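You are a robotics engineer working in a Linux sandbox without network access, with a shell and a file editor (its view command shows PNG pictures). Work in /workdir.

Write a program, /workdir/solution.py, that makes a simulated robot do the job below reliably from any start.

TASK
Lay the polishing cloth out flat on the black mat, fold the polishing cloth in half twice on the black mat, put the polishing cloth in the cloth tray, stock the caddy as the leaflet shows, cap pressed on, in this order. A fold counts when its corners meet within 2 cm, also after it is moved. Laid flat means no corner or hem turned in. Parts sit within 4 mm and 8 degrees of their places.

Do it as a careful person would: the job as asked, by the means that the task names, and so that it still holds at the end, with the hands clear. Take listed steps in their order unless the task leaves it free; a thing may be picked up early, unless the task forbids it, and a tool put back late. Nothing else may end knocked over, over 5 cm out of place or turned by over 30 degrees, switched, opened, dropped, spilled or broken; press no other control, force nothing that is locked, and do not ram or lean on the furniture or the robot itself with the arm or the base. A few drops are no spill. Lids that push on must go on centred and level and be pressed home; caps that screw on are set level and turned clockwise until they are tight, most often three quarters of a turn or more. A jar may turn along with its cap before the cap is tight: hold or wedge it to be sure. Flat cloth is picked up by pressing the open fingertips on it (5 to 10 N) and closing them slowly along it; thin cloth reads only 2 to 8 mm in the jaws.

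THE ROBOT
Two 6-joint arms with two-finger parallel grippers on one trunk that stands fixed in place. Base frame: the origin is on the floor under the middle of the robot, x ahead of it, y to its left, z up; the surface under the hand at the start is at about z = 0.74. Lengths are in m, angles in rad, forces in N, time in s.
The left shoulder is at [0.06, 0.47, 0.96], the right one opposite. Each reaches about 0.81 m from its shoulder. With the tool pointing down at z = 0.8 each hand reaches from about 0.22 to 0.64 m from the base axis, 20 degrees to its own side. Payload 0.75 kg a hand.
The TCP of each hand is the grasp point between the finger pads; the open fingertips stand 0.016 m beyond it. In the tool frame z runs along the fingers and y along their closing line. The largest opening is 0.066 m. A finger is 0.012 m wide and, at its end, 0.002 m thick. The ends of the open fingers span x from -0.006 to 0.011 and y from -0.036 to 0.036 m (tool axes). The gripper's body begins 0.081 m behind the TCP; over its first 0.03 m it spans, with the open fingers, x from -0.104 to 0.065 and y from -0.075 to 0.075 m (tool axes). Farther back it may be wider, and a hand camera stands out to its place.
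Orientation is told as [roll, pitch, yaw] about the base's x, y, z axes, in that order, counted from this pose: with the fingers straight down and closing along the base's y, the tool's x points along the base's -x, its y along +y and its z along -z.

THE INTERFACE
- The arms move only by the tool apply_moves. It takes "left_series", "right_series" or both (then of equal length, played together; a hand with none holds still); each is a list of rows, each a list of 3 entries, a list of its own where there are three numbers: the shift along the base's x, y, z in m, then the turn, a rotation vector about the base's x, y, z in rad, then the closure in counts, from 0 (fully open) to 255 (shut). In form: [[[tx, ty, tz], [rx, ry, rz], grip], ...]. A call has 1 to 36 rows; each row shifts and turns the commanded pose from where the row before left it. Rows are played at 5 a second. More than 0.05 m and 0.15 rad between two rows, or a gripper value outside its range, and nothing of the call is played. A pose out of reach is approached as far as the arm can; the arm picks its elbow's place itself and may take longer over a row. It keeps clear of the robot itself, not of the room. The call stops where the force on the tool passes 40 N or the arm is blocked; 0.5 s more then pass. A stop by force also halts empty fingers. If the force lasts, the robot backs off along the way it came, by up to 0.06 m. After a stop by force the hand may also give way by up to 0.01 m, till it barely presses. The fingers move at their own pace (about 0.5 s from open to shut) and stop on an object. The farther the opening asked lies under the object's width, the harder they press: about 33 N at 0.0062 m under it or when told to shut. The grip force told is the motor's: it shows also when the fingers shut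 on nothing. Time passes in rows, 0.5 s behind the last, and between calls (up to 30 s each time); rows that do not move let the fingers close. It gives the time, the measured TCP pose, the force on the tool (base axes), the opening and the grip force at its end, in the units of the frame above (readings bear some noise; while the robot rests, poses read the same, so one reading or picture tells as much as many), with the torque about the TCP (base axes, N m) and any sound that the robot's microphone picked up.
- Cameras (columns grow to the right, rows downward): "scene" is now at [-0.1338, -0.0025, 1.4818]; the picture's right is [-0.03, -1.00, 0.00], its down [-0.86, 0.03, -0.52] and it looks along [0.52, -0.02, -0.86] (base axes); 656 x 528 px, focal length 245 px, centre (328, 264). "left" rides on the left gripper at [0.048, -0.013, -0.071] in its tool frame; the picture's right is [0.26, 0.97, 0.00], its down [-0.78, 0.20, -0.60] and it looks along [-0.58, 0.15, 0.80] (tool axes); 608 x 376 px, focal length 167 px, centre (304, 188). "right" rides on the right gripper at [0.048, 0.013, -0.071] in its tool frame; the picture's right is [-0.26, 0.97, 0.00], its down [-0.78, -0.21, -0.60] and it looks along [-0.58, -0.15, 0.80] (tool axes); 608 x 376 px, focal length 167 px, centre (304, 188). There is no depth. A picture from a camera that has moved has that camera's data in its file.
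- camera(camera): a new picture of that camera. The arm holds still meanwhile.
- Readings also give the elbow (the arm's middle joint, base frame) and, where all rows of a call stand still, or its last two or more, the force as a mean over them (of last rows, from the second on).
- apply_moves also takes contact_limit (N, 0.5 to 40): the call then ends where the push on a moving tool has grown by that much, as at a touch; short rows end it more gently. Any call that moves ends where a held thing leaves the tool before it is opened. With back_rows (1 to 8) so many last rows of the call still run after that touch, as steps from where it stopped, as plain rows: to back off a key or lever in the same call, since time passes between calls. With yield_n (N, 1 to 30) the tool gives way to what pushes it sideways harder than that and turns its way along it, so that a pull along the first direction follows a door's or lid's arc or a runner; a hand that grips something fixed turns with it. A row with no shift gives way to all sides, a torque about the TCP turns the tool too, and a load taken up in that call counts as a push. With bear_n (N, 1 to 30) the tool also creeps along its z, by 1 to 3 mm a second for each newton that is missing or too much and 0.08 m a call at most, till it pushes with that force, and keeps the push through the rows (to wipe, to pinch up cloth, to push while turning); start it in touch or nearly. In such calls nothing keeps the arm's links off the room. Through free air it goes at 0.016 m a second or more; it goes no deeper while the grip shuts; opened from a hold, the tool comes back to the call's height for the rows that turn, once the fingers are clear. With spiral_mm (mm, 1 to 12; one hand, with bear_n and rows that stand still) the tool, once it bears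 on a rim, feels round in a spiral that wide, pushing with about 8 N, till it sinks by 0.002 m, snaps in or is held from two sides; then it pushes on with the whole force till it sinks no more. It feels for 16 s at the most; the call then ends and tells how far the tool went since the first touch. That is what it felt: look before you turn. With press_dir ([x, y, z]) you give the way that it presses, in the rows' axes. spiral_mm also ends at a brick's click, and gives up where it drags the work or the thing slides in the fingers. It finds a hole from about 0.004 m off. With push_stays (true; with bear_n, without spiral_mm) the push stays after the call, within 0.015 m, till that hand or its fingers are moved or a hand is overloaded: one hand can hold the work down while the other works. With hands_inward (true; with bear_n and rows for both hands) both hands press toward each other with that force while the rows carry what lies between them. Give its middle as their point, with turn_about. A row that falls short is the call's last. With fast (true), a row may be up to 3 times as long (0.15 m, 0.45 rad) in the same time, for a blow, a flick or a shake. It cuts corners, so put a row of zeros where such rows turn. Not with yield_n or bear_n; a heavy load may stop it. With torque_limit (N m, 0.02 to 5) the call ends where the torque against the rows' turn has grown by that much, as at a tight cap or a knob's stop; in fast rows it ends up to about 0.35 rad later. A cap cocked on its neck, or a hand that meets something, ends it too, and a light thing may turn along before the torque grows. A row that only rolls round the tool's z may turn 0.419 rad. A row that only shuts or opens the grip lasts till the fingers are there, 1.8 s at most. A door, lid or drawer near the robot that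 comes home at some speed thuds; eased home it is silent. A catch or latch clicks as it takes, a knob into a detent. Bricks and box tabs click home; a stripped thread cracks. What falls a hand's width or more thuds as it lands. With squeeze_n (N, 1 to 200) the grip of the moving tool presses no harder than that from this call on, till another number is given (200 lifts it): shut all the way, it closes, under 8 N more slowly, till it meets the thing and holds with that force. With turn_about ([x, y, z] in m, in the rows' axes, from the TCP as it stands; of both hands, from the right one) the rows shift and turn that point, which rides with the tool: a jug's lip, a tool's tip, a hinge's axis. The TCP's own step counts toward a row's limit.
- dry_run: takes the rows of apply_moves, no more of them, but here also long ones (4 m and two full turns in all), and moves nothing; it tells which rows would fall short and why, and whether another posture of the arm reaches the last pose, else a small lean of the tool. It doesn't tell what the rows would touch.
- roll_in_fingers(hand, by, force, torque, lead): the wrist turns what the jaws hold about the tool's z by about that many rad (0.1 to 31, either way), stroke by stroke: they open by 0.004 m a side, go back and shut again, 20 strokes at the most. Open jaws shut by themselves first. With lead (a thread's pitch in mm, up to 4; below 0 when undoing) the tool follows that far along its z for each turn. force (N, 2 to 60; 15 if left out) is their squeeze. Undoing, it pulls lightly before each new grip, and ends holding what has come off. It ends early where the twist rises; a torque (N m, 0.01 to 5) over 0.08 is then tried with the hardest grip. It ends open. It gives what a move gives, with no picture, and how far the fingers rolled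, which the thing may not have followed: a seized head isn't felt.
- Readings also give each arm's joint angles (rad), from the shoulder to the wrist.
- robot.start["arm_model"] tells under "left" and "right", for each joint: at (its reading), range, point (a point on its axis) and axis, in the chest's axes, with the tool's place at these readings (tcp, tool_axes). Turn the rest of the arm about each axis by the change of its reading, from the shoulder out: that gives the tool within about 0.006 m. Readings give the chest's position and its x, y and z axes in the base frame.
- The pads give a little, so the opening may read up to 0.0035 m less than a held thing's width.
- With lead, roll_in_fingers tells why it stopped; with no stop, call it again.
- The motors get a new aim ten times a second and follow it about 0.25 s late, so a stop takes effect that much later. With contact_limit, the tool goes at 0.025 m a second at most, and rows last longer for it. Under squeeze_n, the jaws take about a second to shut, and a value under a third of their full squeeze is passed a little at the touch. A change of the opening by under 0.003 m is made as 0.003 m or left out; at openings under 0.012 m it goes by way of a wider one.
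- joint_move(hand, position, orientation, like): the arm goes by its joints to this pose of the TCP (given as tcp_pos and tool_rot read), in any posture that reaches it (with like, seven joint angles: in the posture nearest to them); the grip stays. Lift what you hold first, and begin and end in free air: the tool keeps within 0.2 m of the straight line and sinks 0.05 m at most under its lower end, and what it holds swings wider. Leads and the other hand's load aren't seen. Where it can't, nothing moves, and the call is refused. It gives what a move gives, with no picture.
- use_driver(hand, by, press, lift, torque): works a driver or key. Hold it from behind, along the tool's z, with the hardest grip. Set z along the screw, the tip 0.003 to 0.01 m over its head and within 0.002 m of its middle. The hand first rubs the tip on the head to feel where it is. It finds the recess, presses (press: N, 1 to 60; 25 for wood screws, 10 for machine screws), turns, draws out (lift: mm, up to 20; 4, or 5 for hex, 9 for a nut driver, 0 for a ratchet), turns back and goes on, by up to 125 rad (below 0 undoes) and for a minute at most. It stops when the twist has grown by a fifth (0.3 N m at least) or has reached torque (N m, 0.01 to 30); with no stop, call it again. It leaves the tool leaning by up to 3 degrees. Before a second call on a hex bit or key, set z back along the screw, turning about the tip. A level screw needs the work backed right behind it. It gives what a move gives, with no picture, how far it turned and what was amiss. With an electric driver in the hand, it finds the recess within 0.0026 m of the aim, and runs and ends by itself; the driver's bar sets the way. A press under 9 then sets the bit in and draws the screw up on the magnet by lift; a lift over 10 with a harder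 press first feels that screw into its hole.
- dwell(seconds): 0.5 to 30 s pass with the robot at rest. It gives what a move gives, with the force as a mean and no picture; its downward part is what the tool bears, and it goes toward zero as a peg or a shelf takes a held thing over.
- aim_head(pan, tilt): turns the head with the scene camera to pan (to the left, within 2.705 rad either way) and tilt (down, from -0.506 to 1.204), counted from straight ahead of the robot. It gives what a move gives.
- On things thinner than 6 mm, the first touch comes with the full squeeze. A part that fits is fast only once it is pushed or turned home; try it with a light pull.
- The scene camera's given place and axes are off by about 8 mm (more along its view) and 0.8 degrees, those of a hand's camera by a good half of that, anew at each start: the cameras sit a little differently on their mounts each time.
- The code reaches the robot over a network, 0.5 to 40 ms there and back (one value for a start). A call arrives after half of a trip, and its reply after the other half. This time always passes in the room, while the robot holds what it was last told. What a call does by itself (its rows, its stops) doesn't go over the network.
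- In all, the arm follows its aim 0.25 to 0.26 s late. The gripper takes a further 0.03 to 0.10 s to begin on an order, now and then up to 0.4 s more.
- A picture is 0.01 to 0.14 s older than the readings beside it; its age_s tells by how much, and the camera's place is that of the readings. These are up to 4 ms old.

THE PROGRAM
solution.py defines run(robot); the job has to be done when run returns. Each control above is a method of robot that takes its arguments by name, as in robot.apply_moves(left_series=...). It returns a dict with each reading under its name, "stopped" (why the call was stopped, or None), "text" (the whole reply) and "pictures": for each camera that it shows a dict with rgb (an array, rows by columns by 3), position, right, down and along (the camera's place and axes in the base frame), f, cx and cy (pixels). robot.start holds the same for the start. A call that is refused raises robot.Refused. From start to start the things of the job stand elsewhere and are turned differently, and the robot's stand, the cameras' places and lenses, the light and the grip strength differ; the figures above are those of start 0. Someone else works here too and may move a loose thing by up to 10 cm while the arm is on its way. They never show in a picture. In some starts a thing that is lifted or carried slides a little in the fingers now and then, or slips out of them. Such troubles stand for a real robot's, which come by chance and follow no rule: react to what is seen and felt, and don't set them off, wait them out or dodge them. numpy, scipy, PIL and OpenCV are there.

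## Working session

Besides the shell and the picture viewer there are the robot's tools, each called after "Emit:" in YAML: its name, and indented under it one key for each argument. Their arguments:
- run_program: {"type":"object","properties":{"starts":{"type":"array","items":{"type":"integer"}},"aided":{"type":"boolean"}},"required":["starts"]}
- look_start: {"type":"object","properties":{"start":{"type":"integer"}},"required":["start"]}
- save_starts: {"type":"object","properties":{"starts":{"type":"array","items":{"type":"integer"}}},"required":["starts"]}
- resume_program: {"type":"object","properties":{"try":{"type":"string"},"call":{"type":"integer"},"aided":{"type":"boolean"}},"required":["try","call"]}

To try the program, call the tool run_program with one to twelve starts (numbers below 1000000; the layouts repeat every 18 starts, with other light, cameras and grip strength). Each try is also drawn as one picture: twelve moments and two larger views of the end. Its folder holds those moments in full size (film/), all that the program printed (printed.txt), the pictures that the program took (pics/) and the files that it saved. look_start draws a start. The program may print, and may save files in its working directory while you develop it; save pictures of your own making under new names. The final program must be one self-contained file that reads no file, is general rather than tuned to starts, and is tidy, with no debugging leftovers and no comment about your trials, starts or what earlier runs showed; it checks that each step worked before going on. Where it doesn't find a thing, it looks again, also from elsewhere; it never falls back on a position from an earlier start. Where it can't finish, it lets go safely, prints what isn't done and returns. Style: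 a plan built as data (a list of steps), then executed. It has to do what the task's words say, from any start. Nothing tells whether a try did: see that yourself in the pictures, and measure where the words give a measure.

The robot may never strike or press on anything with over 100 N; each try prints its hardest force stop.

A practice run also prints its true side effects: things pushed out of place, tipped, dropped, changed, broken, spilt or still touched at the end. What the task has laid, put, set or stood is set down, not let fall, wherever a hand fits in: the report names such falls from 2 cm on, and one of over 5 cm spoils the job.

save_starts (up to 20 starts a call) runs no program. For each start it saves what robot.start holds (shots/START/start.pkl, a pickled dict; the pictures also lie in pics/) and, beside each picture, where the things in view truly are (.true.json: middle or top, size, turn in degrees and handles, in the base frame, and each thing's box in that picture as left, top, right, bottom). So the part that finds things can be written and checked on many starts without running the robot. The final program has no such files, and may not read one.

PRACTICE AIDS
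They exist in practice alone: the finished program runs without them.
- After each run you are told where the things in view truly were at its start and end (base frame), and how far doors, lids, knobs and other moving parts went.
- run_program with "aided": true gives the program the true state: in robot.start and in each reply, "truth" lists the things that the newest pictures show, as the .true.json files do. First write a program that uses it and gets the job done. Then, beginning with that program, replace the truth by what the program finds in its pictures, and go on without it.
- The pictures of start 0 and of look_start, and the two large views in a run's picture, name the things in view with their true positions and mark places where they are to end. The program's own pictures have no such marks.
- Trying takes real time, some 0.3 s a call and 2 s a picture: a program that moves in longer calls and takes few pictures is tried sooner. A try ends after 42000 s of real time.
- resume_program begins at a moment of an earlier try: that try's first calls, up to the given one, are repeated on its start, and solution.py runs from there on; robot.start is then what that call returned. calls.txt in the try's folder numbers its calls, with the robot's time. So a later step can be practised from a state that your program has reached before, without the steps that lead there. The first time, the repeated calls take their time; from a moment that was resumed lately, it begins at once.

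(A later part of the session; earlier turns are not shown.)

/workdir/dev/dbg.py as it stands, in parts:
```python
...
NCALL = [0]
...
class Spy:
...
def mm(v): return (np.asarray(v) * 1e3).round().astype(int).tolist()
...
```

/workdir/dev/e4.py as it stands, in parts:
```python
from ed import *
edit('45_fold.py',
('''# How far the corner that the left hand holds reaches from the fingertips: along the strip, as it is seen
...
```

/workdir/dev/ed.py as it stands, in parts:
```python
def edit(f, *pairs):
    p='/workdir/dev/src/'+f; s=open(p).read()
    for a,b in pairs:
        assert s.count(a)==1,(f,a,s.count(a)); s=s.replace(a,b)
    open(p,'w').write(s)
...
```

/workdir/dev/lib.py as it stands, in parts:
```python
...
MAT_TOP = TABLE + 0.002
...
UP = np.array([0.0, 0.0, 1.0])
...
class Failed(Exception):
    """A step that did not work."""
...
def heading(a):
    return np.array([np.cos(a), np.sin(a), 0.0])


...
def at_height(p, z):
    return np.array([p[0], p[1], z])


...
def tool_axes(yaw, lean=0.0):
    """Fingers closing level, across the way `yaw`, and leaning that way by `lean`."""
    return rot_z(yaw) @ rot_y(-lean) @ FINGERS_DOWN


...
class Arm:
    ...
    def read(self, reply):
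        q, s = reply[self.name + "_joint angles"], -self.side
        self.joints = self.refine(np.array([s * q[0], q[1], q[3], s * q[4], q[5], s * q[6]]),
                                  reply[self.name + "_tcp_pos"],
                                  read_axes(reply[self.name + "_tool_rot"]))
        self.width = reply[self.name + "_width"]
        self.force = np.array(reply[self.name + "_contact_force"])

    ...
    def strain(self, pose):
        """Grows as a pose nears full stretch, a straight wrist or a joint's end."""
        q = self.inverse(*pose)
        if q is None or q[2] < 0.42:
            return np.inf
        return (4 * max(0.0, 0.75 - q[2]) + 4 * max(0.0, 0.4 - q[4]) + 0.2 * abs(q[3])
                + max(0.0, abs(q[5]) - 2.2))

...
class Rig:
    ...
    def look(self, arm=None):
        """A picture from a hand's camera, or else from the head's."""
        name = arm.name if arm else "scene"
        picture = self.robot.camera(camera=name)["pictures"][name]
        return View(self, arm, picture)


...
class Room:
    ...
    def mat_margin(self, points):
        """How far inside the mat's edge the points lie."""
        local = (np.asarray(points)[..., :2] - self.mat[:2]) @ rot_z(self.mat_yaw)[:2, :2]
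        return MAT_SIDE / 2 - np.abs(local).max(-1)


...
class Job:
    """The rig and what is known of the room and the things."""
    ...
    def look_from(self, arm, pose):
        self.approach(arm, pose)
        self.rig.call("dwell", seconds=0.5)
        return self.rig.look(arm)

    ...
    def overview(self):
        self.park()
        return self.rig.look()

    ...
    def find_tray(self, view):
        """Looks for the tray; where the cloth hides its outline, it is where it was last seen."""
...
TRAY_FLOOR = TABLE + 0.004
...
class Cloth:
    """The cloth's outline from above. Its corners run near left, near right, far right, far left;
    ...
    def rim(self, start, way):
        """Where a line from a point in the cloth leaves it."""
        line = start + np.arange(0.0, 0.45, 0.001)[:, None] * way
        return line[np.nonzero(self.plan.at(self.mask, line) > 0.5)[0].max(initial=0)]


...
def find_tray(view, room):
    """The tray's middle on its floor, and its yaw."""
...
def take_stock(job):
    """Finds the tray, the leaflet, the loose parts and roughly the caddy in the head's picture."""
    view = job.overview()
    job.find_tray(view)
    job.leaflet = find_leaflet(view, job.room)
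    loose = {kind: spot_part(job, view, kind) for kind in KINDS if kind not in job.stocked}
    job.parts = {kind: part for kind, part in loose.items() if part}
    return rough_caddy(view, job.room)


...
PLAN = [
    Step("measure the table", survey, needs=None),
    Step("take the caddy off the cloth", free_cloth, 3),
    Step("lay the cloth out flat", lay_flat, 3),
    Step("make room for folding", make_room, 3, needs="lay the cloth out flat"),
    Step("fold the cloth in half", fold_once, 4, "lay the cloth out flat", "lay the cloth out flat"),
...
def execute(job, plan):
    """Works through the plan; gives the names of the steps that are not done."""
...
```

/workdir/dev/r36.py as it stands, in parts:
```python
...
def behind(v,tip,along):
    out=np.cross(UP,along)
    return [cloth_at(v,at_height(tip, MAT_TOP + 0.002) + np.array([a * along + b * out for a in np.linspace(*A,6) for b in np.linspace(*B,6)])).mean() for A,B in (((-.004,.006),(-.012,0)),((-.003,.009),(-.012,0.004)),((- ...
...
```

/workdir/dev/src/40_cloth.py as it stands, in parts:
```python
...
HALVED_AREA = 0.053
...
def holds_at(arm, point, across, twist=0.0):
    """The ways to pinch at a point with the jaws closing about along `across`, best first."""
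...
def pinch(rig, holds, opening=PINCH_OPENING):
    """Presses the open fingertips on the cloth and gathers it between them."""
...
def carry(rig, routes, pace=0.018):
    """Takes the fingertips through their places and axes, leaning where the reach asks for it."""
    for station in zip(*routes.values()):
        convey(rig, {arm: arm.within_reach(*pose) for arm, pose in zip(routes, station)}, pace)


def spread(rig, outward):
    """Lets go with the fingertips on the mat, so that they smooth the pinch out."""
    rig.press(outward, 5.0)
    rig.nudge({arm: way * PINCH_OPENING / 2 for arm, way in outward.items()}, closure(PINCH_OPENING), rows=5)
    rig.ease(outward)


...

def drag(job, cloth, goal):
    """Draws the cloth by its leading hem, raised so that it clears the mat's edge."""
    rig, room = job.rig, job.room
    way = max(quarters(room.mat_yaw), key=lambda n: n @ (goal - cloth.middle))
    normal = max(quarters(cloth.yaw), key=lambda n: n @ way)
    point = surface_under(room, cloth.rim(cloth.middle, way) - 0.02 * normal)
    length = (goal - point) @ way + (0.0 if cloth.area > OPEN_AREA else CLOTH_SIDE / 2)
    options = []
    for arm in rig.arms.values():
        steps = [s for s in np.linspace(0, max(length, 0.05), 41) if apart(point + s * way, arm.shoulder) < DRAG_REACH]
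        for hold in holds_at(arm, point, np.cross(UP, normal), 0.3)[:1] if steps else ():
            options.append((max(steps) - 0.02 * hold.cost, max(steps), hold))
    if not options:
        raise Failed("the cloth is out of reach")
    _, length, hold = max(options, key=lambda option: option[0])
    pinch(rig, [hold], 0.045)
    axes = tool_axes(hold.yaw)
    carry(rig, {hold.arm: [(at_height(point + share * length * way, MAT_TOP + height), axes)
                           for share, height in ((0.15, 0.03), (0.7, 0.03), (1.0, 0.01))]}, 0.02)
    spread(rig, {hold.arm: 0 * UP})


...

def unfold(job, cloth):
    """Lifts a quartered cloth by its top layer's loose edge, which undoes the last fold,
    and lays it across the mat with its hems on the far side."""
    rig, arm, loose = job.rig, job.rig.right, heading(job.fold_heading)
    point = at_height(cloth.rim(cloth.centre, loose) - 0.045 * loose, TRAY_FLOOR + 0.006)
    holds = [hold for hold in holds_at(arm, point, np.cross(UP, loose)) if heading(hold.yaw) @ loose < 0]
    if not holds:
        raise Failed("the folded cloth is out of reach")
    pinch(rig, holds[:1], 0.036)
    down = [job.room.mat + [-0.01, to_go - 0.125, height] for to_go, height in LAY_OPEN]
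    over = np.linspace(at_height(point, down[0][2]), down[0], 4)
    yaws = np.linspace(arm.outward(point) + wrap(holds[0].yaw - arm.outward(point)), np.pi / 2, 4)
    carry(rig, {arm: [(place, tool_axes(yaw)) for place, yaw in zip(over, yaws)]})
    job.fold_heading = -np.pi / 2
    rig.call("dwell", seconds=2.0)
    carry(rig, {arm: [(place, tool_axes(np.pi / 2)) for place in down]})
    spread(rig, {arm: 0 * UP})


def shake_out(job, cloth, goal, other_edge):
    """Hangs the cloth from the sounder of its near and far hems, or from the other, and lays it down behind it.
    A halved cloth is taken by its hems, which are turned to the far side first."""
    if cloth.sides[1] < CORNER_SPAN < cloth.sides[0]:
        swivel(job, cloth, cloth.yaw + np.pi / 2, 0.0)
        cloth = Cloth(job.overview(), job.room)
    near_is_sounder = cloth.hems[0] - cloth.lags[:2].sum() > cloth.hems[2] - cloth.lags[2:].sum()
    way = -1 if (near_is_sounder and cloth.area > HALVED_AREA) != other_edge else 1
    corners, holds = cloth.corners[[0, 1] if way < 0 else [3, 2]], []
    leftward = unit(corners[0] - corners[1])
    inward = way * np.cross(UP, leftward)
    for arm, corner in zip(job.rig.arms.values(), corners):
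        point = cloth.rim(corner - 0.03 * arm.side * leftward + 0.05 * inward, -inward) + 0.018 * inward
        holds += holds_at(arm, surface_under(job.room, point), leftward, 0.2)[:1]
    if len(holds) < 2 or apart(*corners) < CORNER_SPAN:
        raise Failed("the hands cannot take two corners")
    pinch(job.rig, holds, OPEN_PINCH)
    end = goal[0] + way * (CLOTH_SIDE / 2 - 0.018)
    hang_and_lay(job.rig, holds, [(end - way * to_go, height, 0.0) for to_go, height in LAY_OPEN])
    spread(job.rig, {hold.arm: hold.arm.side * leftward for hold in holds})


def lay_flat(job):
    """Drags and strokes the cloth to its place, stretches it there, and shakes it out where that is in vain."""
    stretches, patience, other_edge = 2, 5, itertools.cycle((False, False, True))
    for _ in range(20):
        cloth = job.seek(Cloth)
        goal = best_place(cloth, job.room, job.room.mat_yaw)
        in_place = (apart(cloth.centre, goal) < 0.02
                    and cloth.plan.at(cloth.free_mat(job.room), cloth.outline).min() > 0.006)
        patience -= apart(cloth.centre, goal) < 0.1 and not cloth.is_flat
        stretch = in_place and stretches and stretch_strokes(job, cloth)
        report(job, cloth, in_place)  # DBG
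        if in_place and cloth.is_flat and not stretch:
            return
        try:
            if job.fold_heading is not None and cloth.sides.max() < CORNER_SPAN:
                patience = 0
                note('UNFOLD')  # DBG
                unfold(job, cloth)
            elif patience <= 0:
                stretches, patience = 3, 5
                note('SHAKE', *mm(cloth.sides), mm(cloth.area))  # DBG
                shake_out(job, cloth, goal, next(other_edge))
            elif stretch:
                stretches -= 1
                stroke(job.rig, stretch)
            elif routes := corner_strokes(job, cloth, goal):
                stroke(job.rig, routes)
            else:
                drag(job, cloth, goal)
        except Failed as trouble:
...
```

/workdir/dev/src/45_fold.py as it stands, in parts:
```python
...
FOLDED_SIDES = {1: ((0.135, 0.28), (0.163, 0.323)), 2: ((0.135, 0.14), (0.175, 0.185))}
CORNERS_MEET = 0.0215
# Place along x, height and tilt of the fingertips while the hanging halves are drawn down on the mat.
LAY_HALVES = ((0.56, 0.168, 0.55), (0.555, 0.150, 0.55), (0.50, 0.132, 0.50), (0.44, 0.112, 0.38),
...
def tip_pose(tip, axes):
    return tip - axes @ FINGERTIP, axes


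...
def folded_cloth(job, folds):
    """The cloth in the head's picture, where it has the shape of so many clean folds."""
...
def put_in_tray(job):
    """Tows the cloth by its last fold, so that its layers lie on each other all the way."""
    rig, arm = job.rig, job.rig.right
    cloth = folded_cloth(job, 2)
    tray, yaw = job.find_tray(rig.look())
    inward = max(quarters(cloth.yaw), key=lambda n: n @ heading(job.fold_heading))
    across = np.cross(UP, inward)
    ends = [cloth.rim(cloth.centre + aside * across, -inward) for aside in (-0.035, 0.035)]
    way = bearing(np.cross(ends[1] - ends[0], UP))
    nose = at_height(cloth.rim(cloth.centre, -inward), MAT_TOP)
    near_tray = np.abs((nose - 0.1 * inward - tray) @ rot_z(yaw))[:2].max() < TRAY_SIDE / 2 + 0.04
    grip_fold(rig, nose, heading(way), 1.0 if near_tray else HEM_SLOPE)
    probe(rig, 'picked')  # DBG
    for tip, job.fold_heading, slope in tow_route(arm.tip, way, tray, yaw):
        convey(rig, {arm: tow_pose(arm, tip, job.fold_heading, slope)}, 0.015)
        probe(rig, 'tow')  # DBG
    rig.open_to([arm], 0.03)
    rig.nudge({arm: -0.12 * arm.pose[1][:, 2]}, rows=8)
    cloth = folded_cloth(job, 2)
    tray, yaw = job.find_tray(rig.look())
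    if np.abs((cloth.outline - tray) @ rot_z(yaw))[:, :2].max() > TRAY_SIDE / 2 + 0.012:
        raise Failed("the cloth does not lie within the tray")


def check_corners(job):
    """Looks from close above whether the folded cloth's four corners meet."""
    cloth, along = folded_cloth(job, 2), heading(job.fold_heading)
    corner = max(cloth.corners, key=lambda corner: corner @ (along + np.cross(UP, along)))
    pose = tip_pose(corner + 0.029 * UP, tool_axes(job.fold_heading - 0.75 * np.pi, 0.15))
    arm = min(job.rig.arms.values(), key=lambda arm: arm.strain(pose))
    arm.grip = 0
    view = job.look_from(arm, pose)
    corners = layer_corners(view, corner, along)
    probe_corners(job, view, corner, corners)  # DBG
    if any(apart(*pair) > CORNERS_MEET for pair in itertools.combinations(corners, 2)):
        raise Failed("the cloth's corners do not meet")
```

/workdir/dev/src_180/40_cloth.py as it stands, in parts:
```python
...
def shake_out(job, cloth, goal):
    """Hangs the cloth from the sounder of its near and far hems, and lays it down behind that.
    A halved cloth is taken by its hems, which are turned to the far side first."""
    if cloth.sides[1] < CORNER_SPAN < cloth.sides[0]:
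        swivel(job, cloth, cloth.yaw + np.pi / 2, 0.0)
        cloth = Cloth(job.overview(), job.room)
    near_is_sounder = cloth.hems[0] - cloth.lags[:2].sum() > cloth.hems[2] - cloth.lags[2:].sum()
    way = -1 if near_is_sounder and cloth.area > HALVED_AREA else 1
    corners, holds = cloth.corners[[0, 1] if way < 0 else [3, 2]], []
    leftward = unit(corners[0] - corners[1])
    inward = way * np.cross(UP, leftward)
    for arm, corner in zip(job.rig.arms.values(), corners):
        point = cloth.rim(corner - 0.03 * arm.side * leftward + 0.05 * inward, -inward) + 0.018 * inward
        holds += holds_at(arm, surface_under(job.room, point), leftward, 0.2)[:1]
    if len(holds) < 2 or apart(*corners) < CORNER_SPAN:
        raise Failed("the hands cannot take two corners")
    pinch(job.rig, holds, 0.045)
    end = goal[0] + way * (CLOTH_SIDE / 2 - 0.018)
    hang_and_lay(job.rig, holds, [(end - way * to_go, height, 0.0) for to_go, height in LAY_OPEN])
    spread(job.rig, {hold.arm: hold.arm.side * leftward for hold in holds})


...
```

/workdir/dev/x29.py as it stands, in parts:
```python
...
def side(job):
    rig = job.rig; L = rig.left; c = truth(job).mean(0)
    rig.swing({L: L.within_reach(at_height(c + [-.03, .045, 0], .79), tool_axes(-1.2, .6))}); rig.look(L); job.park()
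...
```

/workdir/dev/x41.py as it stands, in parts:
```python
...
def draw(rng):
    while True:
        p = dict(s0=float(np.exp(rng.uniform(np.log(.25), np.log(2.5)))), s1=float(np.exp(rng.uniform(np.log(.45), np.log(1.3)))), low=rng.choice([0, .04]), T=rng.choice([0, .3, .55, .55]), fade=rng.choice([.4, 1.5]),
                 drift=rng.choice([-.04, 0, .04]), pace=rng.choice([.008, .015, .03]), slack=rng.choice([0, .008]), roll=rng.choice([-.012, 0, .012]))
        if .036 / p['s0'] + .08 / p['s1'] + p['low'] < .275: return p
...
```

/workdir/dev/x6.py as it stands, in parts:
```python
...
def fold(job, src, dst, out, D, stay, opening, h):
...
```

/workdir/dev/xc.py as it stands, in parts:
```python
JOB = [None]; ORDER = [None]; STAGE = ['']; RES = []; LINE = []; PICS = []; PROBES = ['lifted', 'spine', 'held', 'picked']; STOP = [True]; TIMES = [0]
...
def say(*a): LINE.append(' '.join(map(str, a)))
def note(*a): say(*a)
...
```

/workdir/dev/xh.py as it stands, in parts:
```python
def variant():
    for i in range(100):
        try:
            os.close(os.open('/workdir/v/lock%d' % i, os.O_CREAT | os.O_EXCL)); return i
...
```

View /workdir/v/a.png

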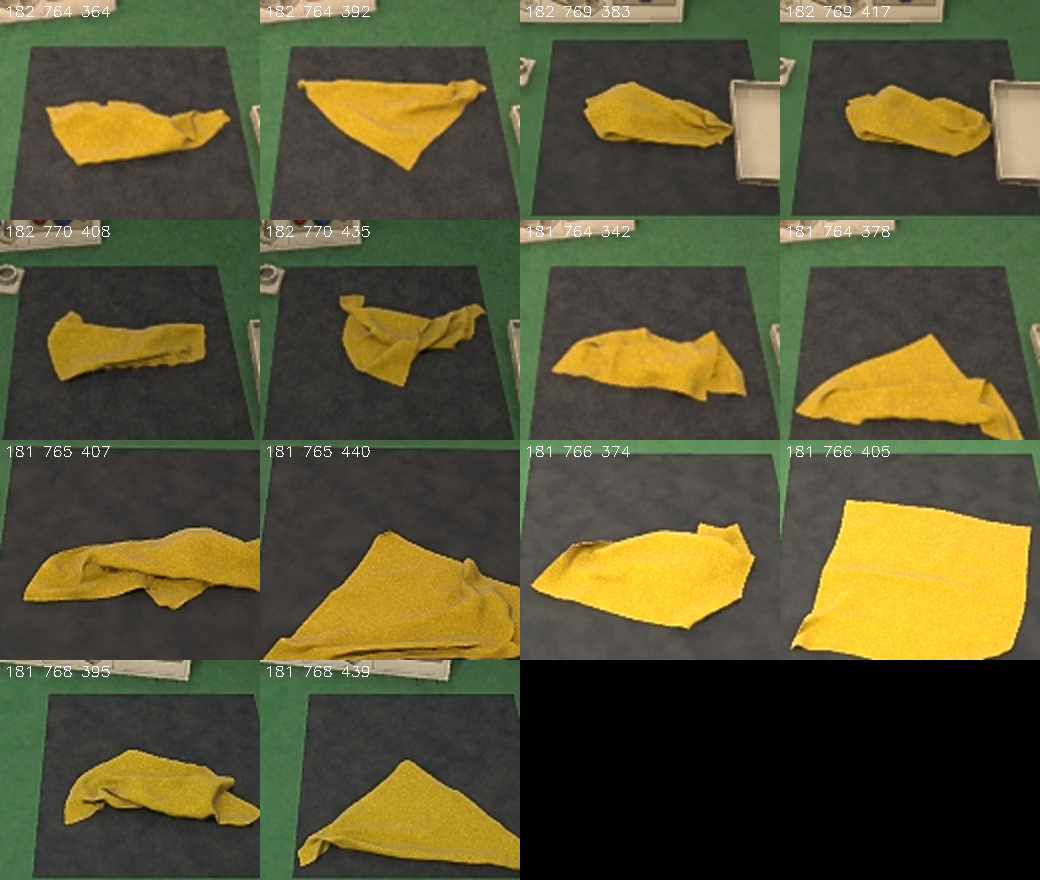

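```bash
cd /workdir/dev && cat > /tmp/e.py <<'E'
from ed import *
s=open('src/40_cloth.py').read()
a=s.index('def unfold(job'); b=s.index('def shake_out')
s=s[:a]+s[b:]
open('src/40_cloth.py','w').write(s)
edit('40_cloth.py',
('''def drag(job, cloth, goal):''','''def draw(rig, hold, opening, goal, height):
    """Pinches the cloth and takes the pinch to the goal, so low that the rest trails behind."""
    pinch(rig, [hold], opening)
    carry(rig, {hold.arm: [(at_height(hold.point + share * (goal - hold.point), MAT_TOP + above), tool_axes(hold.yaw))
                           for share, above in ((0.15, height), (0.7, height), (1.0, 0.01))]}, 0.02)
    spread(rig, {hold.arm: 0 * UP})


def drag(job, cloth, goal):'''),
('''    pinch(rig, [hold], 0.045)
    axes = tool_axes(hold.yaw)
    carry(rig, {hold.arm: [(at_height(point + share * length * way, MAT_TOP + height), axes)
                           for share, height in ((0.15, 0.03), (0.7, 0.03), (1.0, 0.01))]}, 0.02)
    spread(rig, {hold.arm: 0 * UP})
''','''    draw(rig, hold, 0.045, point + length * way, 0.03)


def unfold(job, cloth):
    """Draws a quartered cloth's upper half off the lower one: on out of the tray, or else back over its fold.
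    Tells whether its hems are then on the near side."""
    loose, hems = heading(job.fold_heading), heading(job.fold_heading + np.pi / 2)
    point = at_height(cloth.rim(cloth.centre + ASIDE * hems, loose) - 0.035 * loose, TRAY_FLOOR + 0.006)
    in_tray = job.room.mat_margin(cloth.centre) < 0
    holds = holds_at(job.rig.right, point, hems, 0.2)
    if not holds:
        raise Failed("the folded cloth is out of reach")
    draw(job.rig, holds[0], 0.036, job.room.mat + [-0.07, 0.11, 0.0] if in_tray else point - 0.23 * loose, 0.055)
    return in_tray
'''),
('''def shake_out(job, cloth, goal, other_edge):
    """Hangs the cloth from the sounder of its near and far hems, or from the other, and lays it down behind it.
    A halved cloth is taken by its hems, which are turned to the far side first."""''',
'''def shake_out(job, cloth, goal, hems_near, other_edge):
    """Hangs the cloth from the sounder of its near and far edges, or from the other, and lays it down behind it.
    That edge of a halved cloth is the one with its hems, which are turned to the far side if they lie aside."""'''),
('''    way = -1 if (near_is_sounder and cloth.area > HALVED_AREA) != other_edge else 1
''','''    way = -1 if (near_is_sounder if cloth.area > HALVED_AREA else hems_near) != other_edge else 1
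'''),
('pinch(job.rig, holds, OPEN_PINCH)','pinch(job.rig, holds, 0.045)'),
('''stretches, patience, other_edge = 2, 5, itertools.cycle((False, False, True))''','''stretches, patience, hems_near, other_edge = 2, 5, False, itertools.cycle((False, False, True))'''),
('''                patience = 0
                note('UNFOLD')  # DBG
                unfold(job, cloth)
''','''                note('UNFOLD')  # DBG
                hems_near, patience = unfold(job, cloth), 0
'''),
('goal, next(other_edge))','goal, hems_near, next(other_edge))'))
edit('45_fold.py',
('''    cloth = folded_cloth(job, 2)
    tray, yaw = job.find_tray(rig.look())
    inward''','''    view = job.overview()
    cloth, (tray, yaw) = Cloth(view, job.room, FOLDED_TOP), job.find_tray(view)
    inward'''),
('''    cloth = folded_cloth(job, 2)
    tray, yaw = job.find_tray(rig.look())
    if np''','''    view = job.overview()
    cloth, (tray, yaw) = Cloth(view, job.room, FOLDED_TOP), job.find_tray(view)
    if np'''),
('CORNERS_MEET = 0.0215\n','FOLDED_TOP = MAT_TOP + 0.008\n# Corners that are seen farther apart than this do not meet, whatever the picture\'s error.\nCORNERS_MEET = 0.0225\n'),
('''    pose = tip_pose(corner + 0.029 * UP, tool_axes(job.fold_heading - 0.75 * np.pi, 0.15))
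    arm = min(job.rig.arms.values(), key=lambda arm: arm.strain(pose))
    arm.grip = 0
    view = job.look_from(arm, pose)
''','''    arm.grip = 0
    view = job.look_from(arm, tip_pose(corner + 0.029 * UP, tool_axes(job.fold_heading - 0.75 * np.pi, 0.15)))
'''),
('''    """Looks from close above whether the folded cloth's four corners meet."""
    cloth, along = folded_cloth(job, 2), heading(job.fold_heading)''','''    """Looks from close above whether the cloth's four corners still meet in the tray."""
    arm, cloth, along = job.rig.right, folded_cloth(job, 2), heading(job.fold_heading)'''))
E
PYTHONPATH=. python3 /tmp/e.py
cat > x72.py <<'E'
# cloth only; then unfold by a low draw from the tray or on the mat, and lay flat again
_report = report
def report(job, cl, on_mat):
    _report(job, cl, on_mat)
    if job.fold_heading is not None:
        say('a%d' % mm(cl.area))
        if NCALL[0] > LIMIT[0]: raise SystemError
LIMIT = [9999]
def main(robot):
    global ASIDE
    V = variant() % 12; say('V%d' % V); STOP[0] = True; PROBES[:] = []
    ASIDE = 0.0 if V < 4 else 0.04 if V < 9 else 0.02
    try:
        job = JOB[0] = Job(Spy(robot)); execute(job, PLAN[:7 + (V < 9)])
        if V < 9:
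            try: check_corners(job)
            except Failed as e: say(e)
        LIMIT[0] = min(NCALL[0] + 190, 490); say('@%d' % NCALL[0])
        lay_flat(job); say('FLAT@%d' % NCALL[0])
    except SystemError: pass
    finally: print(' '.join(l for l in LINE if not l.startswith(('dz', 'seen', 'flap', 'creep', 's0', 'hover', 'w', 't-', 't0', 't1', 't2'))))
E
cd .. && rm -f v/lock*; python3 dev/build.py dbg.py xh.py xc.py x72.py
```

```text
(no output)
```

Emit:
run_program:
  starts: [762,763,764,765,766,767,768,769,770,771,772,775]
  aided: true

```text
start 762: the program ran to its end; ended at 548 s after 363 calls; force stops 0; side effects: none; picture: runs/183_start762/film.png
truly, at the start (base frame, m): polishing cloth middle [0.333, 0.284, 0.739], its own corners [[0.195, 0.444, 0.712], [0.194, 0.141, 0.707], [0.476, 0.131, 0.744], [0.481, 0.433, 0.741]], 100% lying open; black mat top [0.455, -0.05, 0.742], turned -90.0 degrees; cloth tray top [0.365, -0.395, 0.744], turned -90.0 degrees; cleaning caddy middle [0.591, 0.314, 0.756], turned 40.0 degrees; dropper bottle middle [0.611, -0.399, 0.78], turned -141.0 degrees; dust blower middle [0.501, -0.579, 0.797], turned -57.0 degrees; swab tube middle [0.602, -0.299, 0.78], turned -66.0 degrees; dropper cap middle [0.647, -0.464, 0.75], turned -48.0 degrees; cloth tray middle [0.365, -0.395, 0.752], turned -90.0 degrees
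truly, at the end (base frame, m): polishing cloth middle [0.423, -0.036, 0.743], its own corners [[0.271, 0.118, 0.743], [0.265, -0.174, 0.743], [0.564, -0.19, 0.744], [0.571, 0.109, 0.743]], 100% lying open; black mat top [0.455, -0.05, 0.742], turned -90.0 degrees; cloth tray top [0.365, -0.395, 0.744], turned -90.0 degrees; cleaning caddy middle [0.591, 0.314, 0.756], turned 40.0 degrees; dropper bottle middle [0.611, -0.399, 0.78], turned -141.0 degrees; dust blower middle [0.501, -0.579, 0.797], turned -57.0 degrees; swab tube middle [0.602, -0.299, 0.78], turned -66.0 degrees; dropper cap middle [0.647, -0.464, 0.75], turned -48.0 degrees; cloth tray middle [0.365, -0.395, 0.752], turned -90.0 degrees
V3 F0,2,-3,-1 flat4 turn@130 4,4 f2@236 x 4 3 2 y 2 3 9 W10 tray@270 x -1 1 -9 y 4 3 4 W11 m7 @275 a24 UNFOLD a36 SHAKE 148 295 36 N-11,-3,-7,-15 a85 N-12,-3,-9,-3 a86 F-6,-3,-7,-5 a86 F-9,-5,-9,-1 a86 FLAT@363

start 763: the program ran to its end; ended at 554 s after 376 calls; force stops 0; side effects: none; picture: runs/183_start763/film.png
truly, at the start (base frame, m): polishing cloth middle [0.383, 0.274, 0.742], its own corners [[0.263, 0.46, 0.741], [0.201, 0.164, 0.74], [0.495, 0.096, 0.744], [0.547, 0.388, 0.775]], 100% lying open; black mat top [0.455, -0.05, 0.742], turned -90.0 degrees; cloth tray top [0.373, -0.416, 0.744], turned -93.0 degrees; cleaning caddy middle [0.571, 0.316, 0.756], turned 100.0 degrees; dropper bottle middle [0.59, -0.338, 0.78], turned 133.0 degrees; dust blower middle [0.572, -0.589, 0.797], turned -32.0 degrees; swab tube middle [0.599, -0.509, 0.78], turned -102.0 degrees; dropper cap middle [0.652, -0.345, 0.75], turned -81.0 degrees; cloth tray middle [0.373, -0.416, 0.752], turned -93.0 degrees
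truly, at the end (base frame, m): polishing cloth middle [0.415, -0.043, 0.743], its own corners [[0.272, 0.119, 0.743], [0.253, -0.175, 0.743], [0.546, -0.205, 0.743], [0.567, 0.091, 0.743]], 100% lying open; black mat top [0.455, -0.05, 0.742], turned -90.0 degrees; cloth tray top [0.373, -0.416, 0.744], turned -93.0 degrees; cleaning caddy middle [0.571, 0.316, 0.756], turned 100.0 degrees; dropper bottle middle [0.59, -0.338, 0.78], turned 133.0 degrees; dust blower middle [0.572, -0.589, 0.797], turned -32.0 degrees; swab tube middle [0.599, -0.509, 0.78], turned -102.0 degrees; cloth tray middle [0.373, -0.416, 0.752], turned -93.0 degrees
V1 F1,2,-2,2 flat4 turn@138 4,4 f2@241 x 0 3 9 y 2 -4 -9 W14 tray@277 x -2 7 5 y -1 -1 2 W9 m7 @282 a24 UNFOLD a36 SHAKE 148 296 36 F-11,1,-11,-8 a87 F-11,2,-10,2 a88 F-7,0,-11,3 a88 F-5,-4,-4,-10 a87 FLAT@376

start 764: the program ran to its end; ended at 605 s after 400 calls; force stops 0; side effects: none; picture: runs/183_start764/film.png
truly, at the start (base frame, m): polishing cloth middle [0.363, 0.347, 0.741], its own corners [[0.224, 0.52, 0.741], [0.193, 0.219, 0.736], [0.493, 0.181, 0.742], [0.525, 0.482, 0.741]], 100% lying open; black mat top [0.455, -0.05, 0.742], turned -90.0 degrees; cloth tray top [0.375, -0.396, 0.744], turned -87.0 degrees; cleaning caddy middle [0.609, 0.339, 0.756], turned 52.0 degrees; dropper bottle middle [0.566, -0.418, 0.78], turned 56.0 degrees; dust blower middle [0.505, -0.565, 0.797], turned -72.0 degrees; swab tube middle [0.727, -0.376, 0.78], turned 8.0 degrees; dropper cap middle [0.556, -0.346, 0.75], turned 36.0 degrees; cloth tray middle [0.375, -0.396, 0.752], turned -87.0 degrees
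truly, at the end (base frame, m): polishing cloth middle [0.418, -0.046, 0.743], its own corners [[0.264, 0.106, 0.743], [0.262, -0.185, 0.743], [0.561, -0.198, 0.744], [0.56, 0.1, 0.743]], 100% lying open; black mat top [0.455, -0.05, 0.742], turned -90.0 degrees; cloth tray top [0.375, -0.396, 0.744], turned -87.0 degrees; cleaning caddy middle [0.609, 0.339, 0.756], turned 52.0 degrees; dropper bottle middle [0.566, -0.418, 0.78], turned 56.0 degrees; dust blower middle [0.505, -0.565, 0.797], turned -72.0 degrees; swab tube middle [0.727, -0.376, 0.78], turned 8.0 degrees; dropper cap middle [0.556, -0.346, 0.75], turned 36.0 degrees; cloth tray middle [0.375, -0.396, 0.752], turned -87.0 degrees
V7 F-1,2,-4,7 flat4 turn@130 4,4 f2@244 x 5 1 1 y -2 2 1 W6 tray@275 x 1 -2 -12 y 5 6 0 W14 m11 @280 a24 UNFOLD N-16,-150,-23,-234 a32 SHAKE 152 293 32 a86 F-13,-2,-9,-2 a88 F-3,4,-11,-2 a89 F-7,-1,-10,-6 a87 F-13,5,-11,1 a88 FLAT@400

start 765: the program ran to its end; ended at 593 s after 385 calls; force stops 0; side effects: lens cloth on the floor; picture: runs/183_start765/film.png
truly, at the start (base frame, m): polishing cloth middle [0.35, 0.335, 0.74], its own corners [[0.223, 0.517, 0.741], [0.19, 0.22, 0.706], [0.468, 0.161, 0.743], [0.521, 0.458, 0.741]], 100% lying open; black mat top [0.455, -0.05, 0.742], turned -90.0 degrees; cloth tray top [0.394, -0.402, 0.744], turned -95.0 degrees; cleaning caddy middle [0.578, 0.24, 0.756], turned -138.0 degrees; dropper bottle middle [0.579, -0.333, 0.78], turned -178.0 degrees; dust blower middle [0.579, -0.467, 0.797], turned 62.0 degrees; swab tube middle [0.652, -0.556, 0.78], turned -134.0 degrees; dropper cap middle [0.582, -0.547, 0.75], turned -125.0 degrees; cloth tray middle [0.394, -0.402, 0.752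], turned -95.0 degrees
truly, at the end (base frame, m): polishing cloth middle [0.223, -0.052, 0.05], its own corners [[0.261, -0.057, 0.001], [0.273, 0.024, 0.01], [0.205, 0.052, 0.047], [0.168, -0.079, 0.047]], 25% lying open; black mat top [0.455, -0.05, 0.742], turned -90.0 degrees; cloth tray top [0.394, -0.402, 0.744], turned -95.0 degrees; cleaning caddy middle [0.578, 0.254, 0.756], turned -138.0 degrees; dropper bottle middle [0.579, -0.333, 0.78], turned -178.0 degrees; dust blower middle [0.579, -0.467, 0.797], turned 62.0 degrees; swab tube middle [0.652, -0.556, 0.78], turned -134.0 degrees; dropper cap middle [0.582, -0.547, 0.75], turned -125.0 degrees; cloth tray middle [0.394, -0.402, 0.752], turned -95.0 degrees
V10 F1,3,-4,1 flat4 turn@149 5,5 f2@256 x 5 4 5 y 2 7 9 W11 @256 a21 UNFOLD a30 UNFOLD a20 UNFOLD a9 UNFOLD
ERR Failed('the cloth is not in view') ['main:2786', 'lay_flat:1226', 'seek:708', '__init__:825']

start 766: the program ran to its end; ended at 603 s after 402 calls; force stops 0; side effects: none; picture: runs/183_start766/film.png
truly, at the start (base frame, m): polishing cloth middle [0.418, 0.292, 0.743], its own corners [[0.298, 0.476, 0.741], [0.238, 0.181, 0.741], [0.534, 0.117, 0.744], [0.588, 0.389, 0.744]], 100% lying open; black mat top [0.455, -0.05, 0.742], turned -90.0 degrees; cloth tray top [0.408, -0.408, 0.744], turned -95.0 degrees; cleaning caddy middle [0.598, 0.298, 0.756], turned 126.0 degrees; dropper bottle middle [0.617, -0.411, 0.78], turned 164.0 degrees; dust blower middle [0.481, -0.591, 0.797], turned -20.0 degrees; swab tube middle [0.666, -0.576, 0.78], turned 98.0 degrees; dropper cap middle [0.685, -0.323, 0.75], turned 83.0 degrees; cloth tray middle [0.408, -0.408, 0.752], turned -95.0 degrees
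truly, at the end (base frame, m): polishing cloth middle [0.418, -0.052, 0.743], its own corners [[0.263, 0.09, 0.749], [0.266, -0.196, 0.743], [0.564, -0.201, 0.745], [0.561, 0.099, 0.743]], 100% lying open; black mat top [0.455, -0.05, 0.742], turned -90.0 degrees; cloth tray top [0.408, -0.408, 0.744], turned -95.0 degrees; cleaning caddy middle [0.598, 0.298, 0.756], turned 126.0 degrees; dropper bottle middle [0.617, -0.411, 0.78], turned 164.0 degrees; dust blower middle [0.481, -0.591, 0.797], turned -20.0 degrees; swab tube middle [0.666, -0.576, 0.78], turned 98.0 degrees; dropper cap middle [0.685, -0.323, 0.75], turned 83.0 degrees; cloth tray middle [0.408, -0.408, 0.752], turned -95.0 degrees
V4 F0,-6,-2,3 F1,2,-2,2 flat5 turn@142 4,4 f2@254 x 4 -3 5 y 3 4 3 W10 tray@287 x -2 -2 -6 y 4 -2 -2 W11 m9 @292 a25 UNFOLD N-16,-150,1,-285 a31 SHAKE 150 286 31 a83 N-24,2,-5,-12 a86 F-9,0,-5,-11 a87 F-13,0,-6,-4 a87 a87 F-12,-1,-1,-6 a87 FLAT@402

start 767: the program ran to its end; ended at 774 s after 496 calls; force stops 0; side effects: none; picture: runs/183_start767/film.png
truly, at the start (base frame, m): polishing cloth middle [0.35, 0.292, 0.74], its own corners [[0.216, 0.469, 0.741], [0.188, 0.169, 0.713], [0.475, 0.123, 0.742], [0.516, 0.422, 0.741]], 100% lying open; black mat top [0.455, -0.1, 0.742], turned -90.0 degrees; cloth tray top [0.373, -0.461, 0.744], turned -88.0 degrees; cleaning caddy middle [0.615, 0.242, 0.756], turned -178.0 degrees; dropper bottle middle [0.527, -0.577, 0.78], turned 100.0 degrees; dust blower middle [0.695, -0.478, 0.797], turned -38.0 degrees; swab tube middle [0.597, -0.456, 0.78], turned -54.0 degrees; dropper cap middle [0.632, -0.402, 0.75], turned -170.0 degrees; cloth tray middle [0.373, -0.461, 0.752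], turned -88.0 degrees
truly, at the end (base frame, m): polishing cloth middle [0.371, -0.119, 0.747], its own corners [[0.273, 0.054, 0.748], [0.272, -0.243, 0.746], [0.274, -0.236, 0.743], [0.517, -0.092, 0.743]], 60% lying open; black mat top [0.455, -0.1, 0.742], turned -90.0 degrees; cloth tray top [0.373, -0.461, 0.744], turned -88.0 degrees; cleaning caddy middle [0.615, 0.242, 0.756], turned -178.0 degrees; dropper bottle middle [0.527, -0.577, 0.78], turned 100.0 degrees; dust blower middle [0.695, -0.478, 0.797], turned -38.0 degrees; swab tube middle [0.597, -0.456, 0.78], turned -54.0 degrees; dropper cap middle [0.632, -0.402, 0.75], turned -170.0 degrees; cloth tray middle [0.373, -0.461, 0.752], turned -88.0 degrees
V5 F2,6,-5,-1 flat5 turn@152 4,3 f2@269 x 2 2 5 y -1 -7 -5 W9 tray@304 x 1 8 0 y 2 -4 -4 W10 m8 @309 a25 UNFOLD N-6,-154,1,-280 a33 SHAKE 151 297 33 a48 a48 a50 a50 a50 a50 a50 SHAKE 227 311 50 a49 a51 a52

start 768: the program ran to its end; ended at 792 s after 500 calls; force stops 0; side effects: none; picture: runs/183_start768/film.png
truly, at the start (base frame, m): polishing cloth middle [0.349, 0.283, 0.74], its own corners [[0.189, 0.424, 0.716], [0.208, 0.123, 0.741], [0.51, 0.147, 0.742], [0.481, 0.448, 0.741]], 100% lying open; black mat top [0.455, -0.1, 0.742], turned -90.0 degrees; cloth tray top [0.368, -0.452, 0.744], turned -88.0 degrees; cleaning caddy middle [0.593, 0.322, 0.756], turned -171.0 degrees; dropper bottle middle [0.646, -0.459, 0.78], turned 123.0 degrees; dust blower middle [0.528, -0.578, 0.797], turned 176.0 degrees; swab tube middle [0.45, -0.627, 0.78], turned -31.0 degrees; dropper cap middle [0.686, -0.524, 0.75], turned -96.0 degrees; cloth tray middle [0.368, -0.452, 0.752], turned -88.0 degrees
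truly, at the end (base frame, m): polishing cloth middle [0.492, -0.095, 0.746], its own corners [[0.39, 0.05, 0.744], [0.422, -0.236, 0.756], [0.419, -0.235, 0.743], [0.444, 0.034, 0.743]], 51% lying open; black mat top [0.455, -0.1, 0.742], turned -90.0 degrees; cloth tray top [0.368, -0.452, 0.744], turned -88.0 degrees; cleaning caddy middle [0.593, 0.322, 0.756], turned -171.0 degrees; dropper bottle middle [0.646, -0.459, 0.78], turned 123.0 degrees; dust blower middle [0.528, -0.578, 0.797], turned 176.0 degrees; swab tube middle [0.45, -0.627, 0.78], turned -31.0 degrees; dropper cap middle [0.686, -0.524, 0.75], turned -96.0 degrees; cloth tray middle [0.368, -0.452, 0.752], turned -88.0 degrees
V6 F-1,3,-3,-2 F-1,1,-6,-5 F-3,-2,-1,-4 flat7 turn@169 6,5 f2@280 x 3 4 9 y 0 -11 -9 W14 tray@314 x 0 13 8 y 1 2 2 W13 m9 @319 a25 UNFOLD N-12,-154,7,-273 a33 SHAKE 151 293 33 a41 a43 a44 a44 a44 SHAKE 179 300 44 a41 a44 a45 a44

start 769: the program ran to its end; ended at 607 s after 407 calls; force stops 0; side effects: none; picture: runs/183_start769/film.png
truly, at the start (base frame, m): polishing cloth middle [0.355, 0.367, 0.74], its own corners [[0.24, 0.557, 0.741], [0.191, 0.264, 0.702], [0.462, 0.185, 0.742], [0.533, 0.479, 0.741]], 100% lying open; black mat top [0.455, -0.05, 0.742], turned -90.0 degrees; cloth tray top [0.408, -0.308, 0.745], turned 87.0 degrees; cleaning caddy middle [0.537, 0.284, 0.756], turned -101.0 degrees; dropper bottle middle [0.512, -0.464, 0.78], turned 158.0 degrees; dust blower middle [0.656, -0.552, 0.797], turned 6.0 degrees; swab tube middle [0.441, -0.505, 0.78], turned -87.0 degrees; dropper cap middle [0.684, -0.435, 0.75], turned 91.0 degrees; cloth tray middle [0.408, -0.308, 0.753], turned 87.0 degrees
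truly, at the end (base frame, m): polishing cloth middle [0.417, -0.038, 0.743], its own corners [[0.259, 0.106, 0.743], [0.266, -0.186, 0.743], [0.567, -0.181, 0.744], [0.552, 0.117, 0.747]], 100% lying open; black mat top [0.455, -0.05, 0.742], turned -90.0 degrees; cloth tray top [0.416, -0.324, 0.745], turned 93.0 degrees; cleaning caddy middle [0.542, 0.282, 0.756], turned -102.0 degrees; dropper bottle middle [0.512, -0.464, 0.78], turned 158.0 degrees; dust blower middle [0.656, -0.552, 0.797], turned 6.0 degrees; swab tube middle [0.441, -0.505, 0.78], turned -87.0 degrees; dropper cap middle [0.684, -0.435, 0.75], turned 91.0 degrees; cloth tray middle [0.416, -0.324, 0.753], turned 93.0 degrees
Could not take the caddy off the cloth: a part slipped out of the fingers.
V0 FAIL@57 F1,3,-5,6 flat4 turn@155 3,5 f2@262 x 3 0 3 y 3 6 -8 W14 tray@296 x -1 -3 7 y 3 -1 0 W10 m11 @301 a24 UNFOLD a33 SHAKE 152 296 33 N-26,-5,-7,-13 a85 a88 F-14,3,-8,0 a88 F-4,0,-8,-1 a88 F-9,1,-7,-1 a88 FLAT@407

start 770: the program ran to its end; ended at 668 s after 449 calls; force stops 0; side effects: none; picture: runs/183_start770/film.png
truly, at the start (base frame, m): polishing cloth middle [0.339, 0.299, 0.74], its own corners [[0.195, 0.463, 0.726], [0.191, 0.161, 0.712], [0.479, 0.142, 0.745], [0.492, 0.444, 0.741]], 100% lying open; black mat top [0.455, -0.05, 0.742], turned -90.0 degrees; cloth tray top [0.373, -0.397, 0.744], turned -94.0 degrees; cleaning caddy middle [0.558, 0.228, 0.757], turned 66.0 degrees; dropper bottle middle [0.442, -0.601, 0.78], turned -68.0 degrees; dust blower middle [0.59, -0.461, 0.797], turned 141.0 degrees; swab tube middle [0.623, -0.374, 0.78], turned 97.0 degrees; dropper cap middle [0.529, -0.528, 0.75], turned -117.0 degrees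; cloth tray middle [0.373, -0.397, 0.752], turned -94.0 degrees
truly, at the end (base frame, m): polishing cloth middle [0.42, -0.052, 0.743], its own corners [[0.265, 0.097, 0.743], [0.267, -0.196, 0.743], [0.565, -0.201, 0.744], [0.563, 0.095, 0.743]], 100% lying open; black mat top [0.455, -0.05, 0.742], turned -90.0 degrees; cloth tray top [0.373, -0.397, 0.744], turned -94.0 degrees; cleaning caddy middle [0.556, 0.265, 0.756], turned 66.0 degrees; dropper bottle middle [0.442, -0.601, 0.78], turned -68.0 degrees; dust blower middle [0.59, -0.461, 0.797], turned 141.0 degrees; swab tube middle [0.623, -0.374, 0.78], turned 97.0 degrees; dropper cap middle [0.529, -0.528, 0.75], turned -117.0 degrees; cloth tray middle [0.373, -0.397, 0.752], turned -94.0 degrees
Could not make room for folding: a part slipped out of the fingers.
V2 F0,5,-3,4 flat4 FAIL@99 turn@171 6,5 f2@286 x 4 5 9 y 1 0 -8 W13 tray@319 x 1 2 5 y 3 7 7 W11 m4 @324 a23 UNFOLD a39 SHAKE 154 294 39 N-15,2,-10,-16 a86 N-15,-2,-17,2 a87 F-14,3,-11,-4 a87 a88 F-7,-6,-7,-2 a88 FLAT@449

start 771: the program ran to its end; ended at 761 s after 463 calls; force stops 0; side effects: none; picture: runs/183_start771/film.png
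truly, at the start (base frame, m): polishing cloth middle [0.346, 0.282, 0.74], its own corners [[0.213, 0.46, 0.741], [0.192, 0.161, 0.704], [0.47, 0.111, 0.744], [0.513, 0.411, 0.741]], 100% lying open; black mat top [0.455, -0.05, 0.742], turned -90.0 degrees; cloth tray top [0.393, -0.436, 0.744], turned -88.0 degrees; cleaning caddy middle [0.597, 0.25, 0.756], turned 102.0 degrees; dropper bottle middle [0.652, -0.333, 0.78], turned -154.0 degrees; dust blower middle [0.711, -0.5, 0.797], turned -66.0 degrees; swab tube middle [0.629, -0.405, 0.78], turned 26.0 degrees; dropper cap middle [0.553, -0.335, 0.75], turned 77.0 degrees; cloth tray middle [0.393, -0.436, 0.752], turned -88.0 degrees
truly, at the end (base frame, m): polishing cloth middle [0.433, -0.082, 0.747], its own corners [[0.405, 0.049, 0.743], [0.323, -0.142, 0.743], [0.543, -0.194, 0.755], [0.599, 0.033, 0.743]], 81% lying open; black mat top [0.455, -0.05, 0.742], turned -90.0 degrees; cloth tray top [0.393, -0.436, 0.744], turned -88.0 degrees; cleaning caddy middle [0.597, 0.25, 0.756], turned 102.0 degrees; dropper bottle middle [0.652, -0.333, 0.78], turned -154.0 degrees; dust blower middle [0.711, -0.5, 0.797], turned -66.0 degrees; swab tube middle [0.629, -0.405, 0.78], turned 26.0 degrees; dropper cap middle [0.553, -0.335, 0.75], turned 77.0 degrees; cloth tray middle [0.393, -0.436, 0.752], turned -88.0 degrees
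Laying the cloth out again: the hands cannot take two corners.
V11 F4,2,-5,0 flat4 turn@133 4,3 f2@248 x 4 -4 -5 y 0 5 -1 W10 @248 a21 UNFOLD a29 SHAKE 243 159 29 a30 a32 a30 a32 a30 a31 a31 SHAKE 150 312 31 a35 a50 a67 N1,-62,-33,-4 a79 a78 SHAKE 298 295 78 a70

start 772: the program ran to its end; ended at 609 s after 390 calls; force stops 0; side effects: lens cloth on the floor; picture: runs/183_start772/film.png
truly, at the start (base frame, m): polishing cloth middle [0.349, 0.298, 0.741], its own corners [[0.213, 0.473, 0.741], [0.188, 0.173, 0.714], [0.477, 0.131, 0.744], [0.514, 0.428, 0.741]], 100% lying open; black mat top [0.455, -0.05, 0.742], turned -90.0 degrees; cloth tray top [0.378, -0.414, 0.744], turned -90.0 degrees; cleaning caddy middle [0.566, 0.367, 0.756], turned -122.0 degrees; dropper bottle middle [0.564, -0.343, 0.78], turned -120.0 degrees; dust blower middle [0.555, -0.435, 0.797], turned -102.0 degrees; swab tube middle [0.662, -0.397, 0.78], turned -64.0 degrees; dropper cap middle [0.672, -0.5, 0.75], turned 95.0 degrees; cloth tray middle [0.378, -0.414, 0.752], turned -90.0 degrees
truly, at the end (base frame, m): polishing cloth middle [0.194, -0.013, 0.058], its own corners [[0.191, -0.121, 0.051], [0.219, 0.07, 0.047], [0.151, 0.008, 0.055], [0.26, -0.118, 0.003]], 29% lying open; black mat top [0.455, -0.05, 0.742], turned -90.0 degrees; cloth tray top [0.378, -0.414, 0.744], turned -90.0 degrees; cleaning caddy middle [0.566, 0.367, 0.756], turned -122.0 degrees; dropper bottle middle [0.564, -0.343, 0.78], turned -120.0 degrees; dust blower middle [0.555, -0.435, 0.797], turned -102.0 degrees; swab tube middle [0.662, -0.397, 0.78], turned -64.0 degrees; dropper cap middle [0.672, -0.5, 0.75], turned 95.0 degrees; cloth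 tray middle [0.378, -0.414, 0.752], turned -90.0 degrees
V9 F-2,-2,-2,7 F-1,-3,-5,5 F3,-3,-3,-1 flat6 turn@163 5,4 f2@278 x 5 0 2 y -1 2 2 W6 @278 a22 UNFOLD a31 UNFOLD a19 UNFOLD a13 UNFOLD
ERR Failed('the cloth is not in view') ['main:2786', 'lay_flat:1226', 'seek:708', '__init__:825']

start 775: the program ran to its end; ended at 757 s after 471 calls; force stops 0; side effects: none; picture: runs/183_start775/film.png
truly, at the start (base frame, m): polishing cloth middle [0.363, 0.262, 0.742], its own corners [[0.219, 0.43, 0.741], [0.197, 0.129, 0.738], [0.5, 0.102, 0.744], [0.522, 0.401, 0.741]], 100% lying open; black mat top [0.455, -0.05, 0.742], turned -90.0 degrees; cloth tray top [0.397, -0.404, 0.744], turned -90.0 degrees; cleaning caddy middle [0.551, 0.267, 0.756], turned -114.0 degrees; dropper bottle middle [0.555, -0.472, 0.78], turned 18.0 degrees; dust blower middle [0.697, -0.512, 0.797], turned 58.0 degrees; swab tube middle [0.541, -0.601, 0.78], turned 134.0 degrees; dropper cap middle [0.569, -0.357, 0.75], turned -67.0 degrees; cloth tray middle [0.397, -0.404, 0.752], turned -90.0 degrees
truly, at the end (base frame, m): polishing cloth middle [0.361, -0.053, 0.751], its own corners [[0.294, 0.14, 0.752], [0.435, -0.041, 0.743], [0.287, -0.206, 0.743], [0.51, -0.061, 0.746]], 48% lying open; black mat top [0.455, -0.05, 0.742], turned -90.0 degrees; cloth tray top [0.397, -0.404, 0.744], turned -90.0 degrees; cleaning caddy middle [0.551, 0.267, 0.756], turned -114.0 degrees; dropper bottle middle [0.555, -0.472, 0.78], turned 18.0 degrees; dust blower middle [0.697, -0.512, 0.797], turned 58.0 degrees; swab tube middle [0.541, -0.601, 0.78], turned 134.0 degrees; dropper cap middle [0.569, -0.357, 0.75], turned -67.0 degrees; cloth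 tray middle [0.397, -0.404, 0.752], turned -90.0 degrees
V8 F1,1,0,0 flat4 turn@123 4,6 f2@232 x 4 3 7 y 3 3 -15 W18 tray@265 x -3 -2 8 y 4 3 2 W11 m1 @270 a25 UNFOLD N-31,-153,4,-272 a31 SHAKE 154 284 31 a30 a31 a37 a36 a37 a38 a35 a38 SHAKE 171 350 38 a37 a41 a39
```

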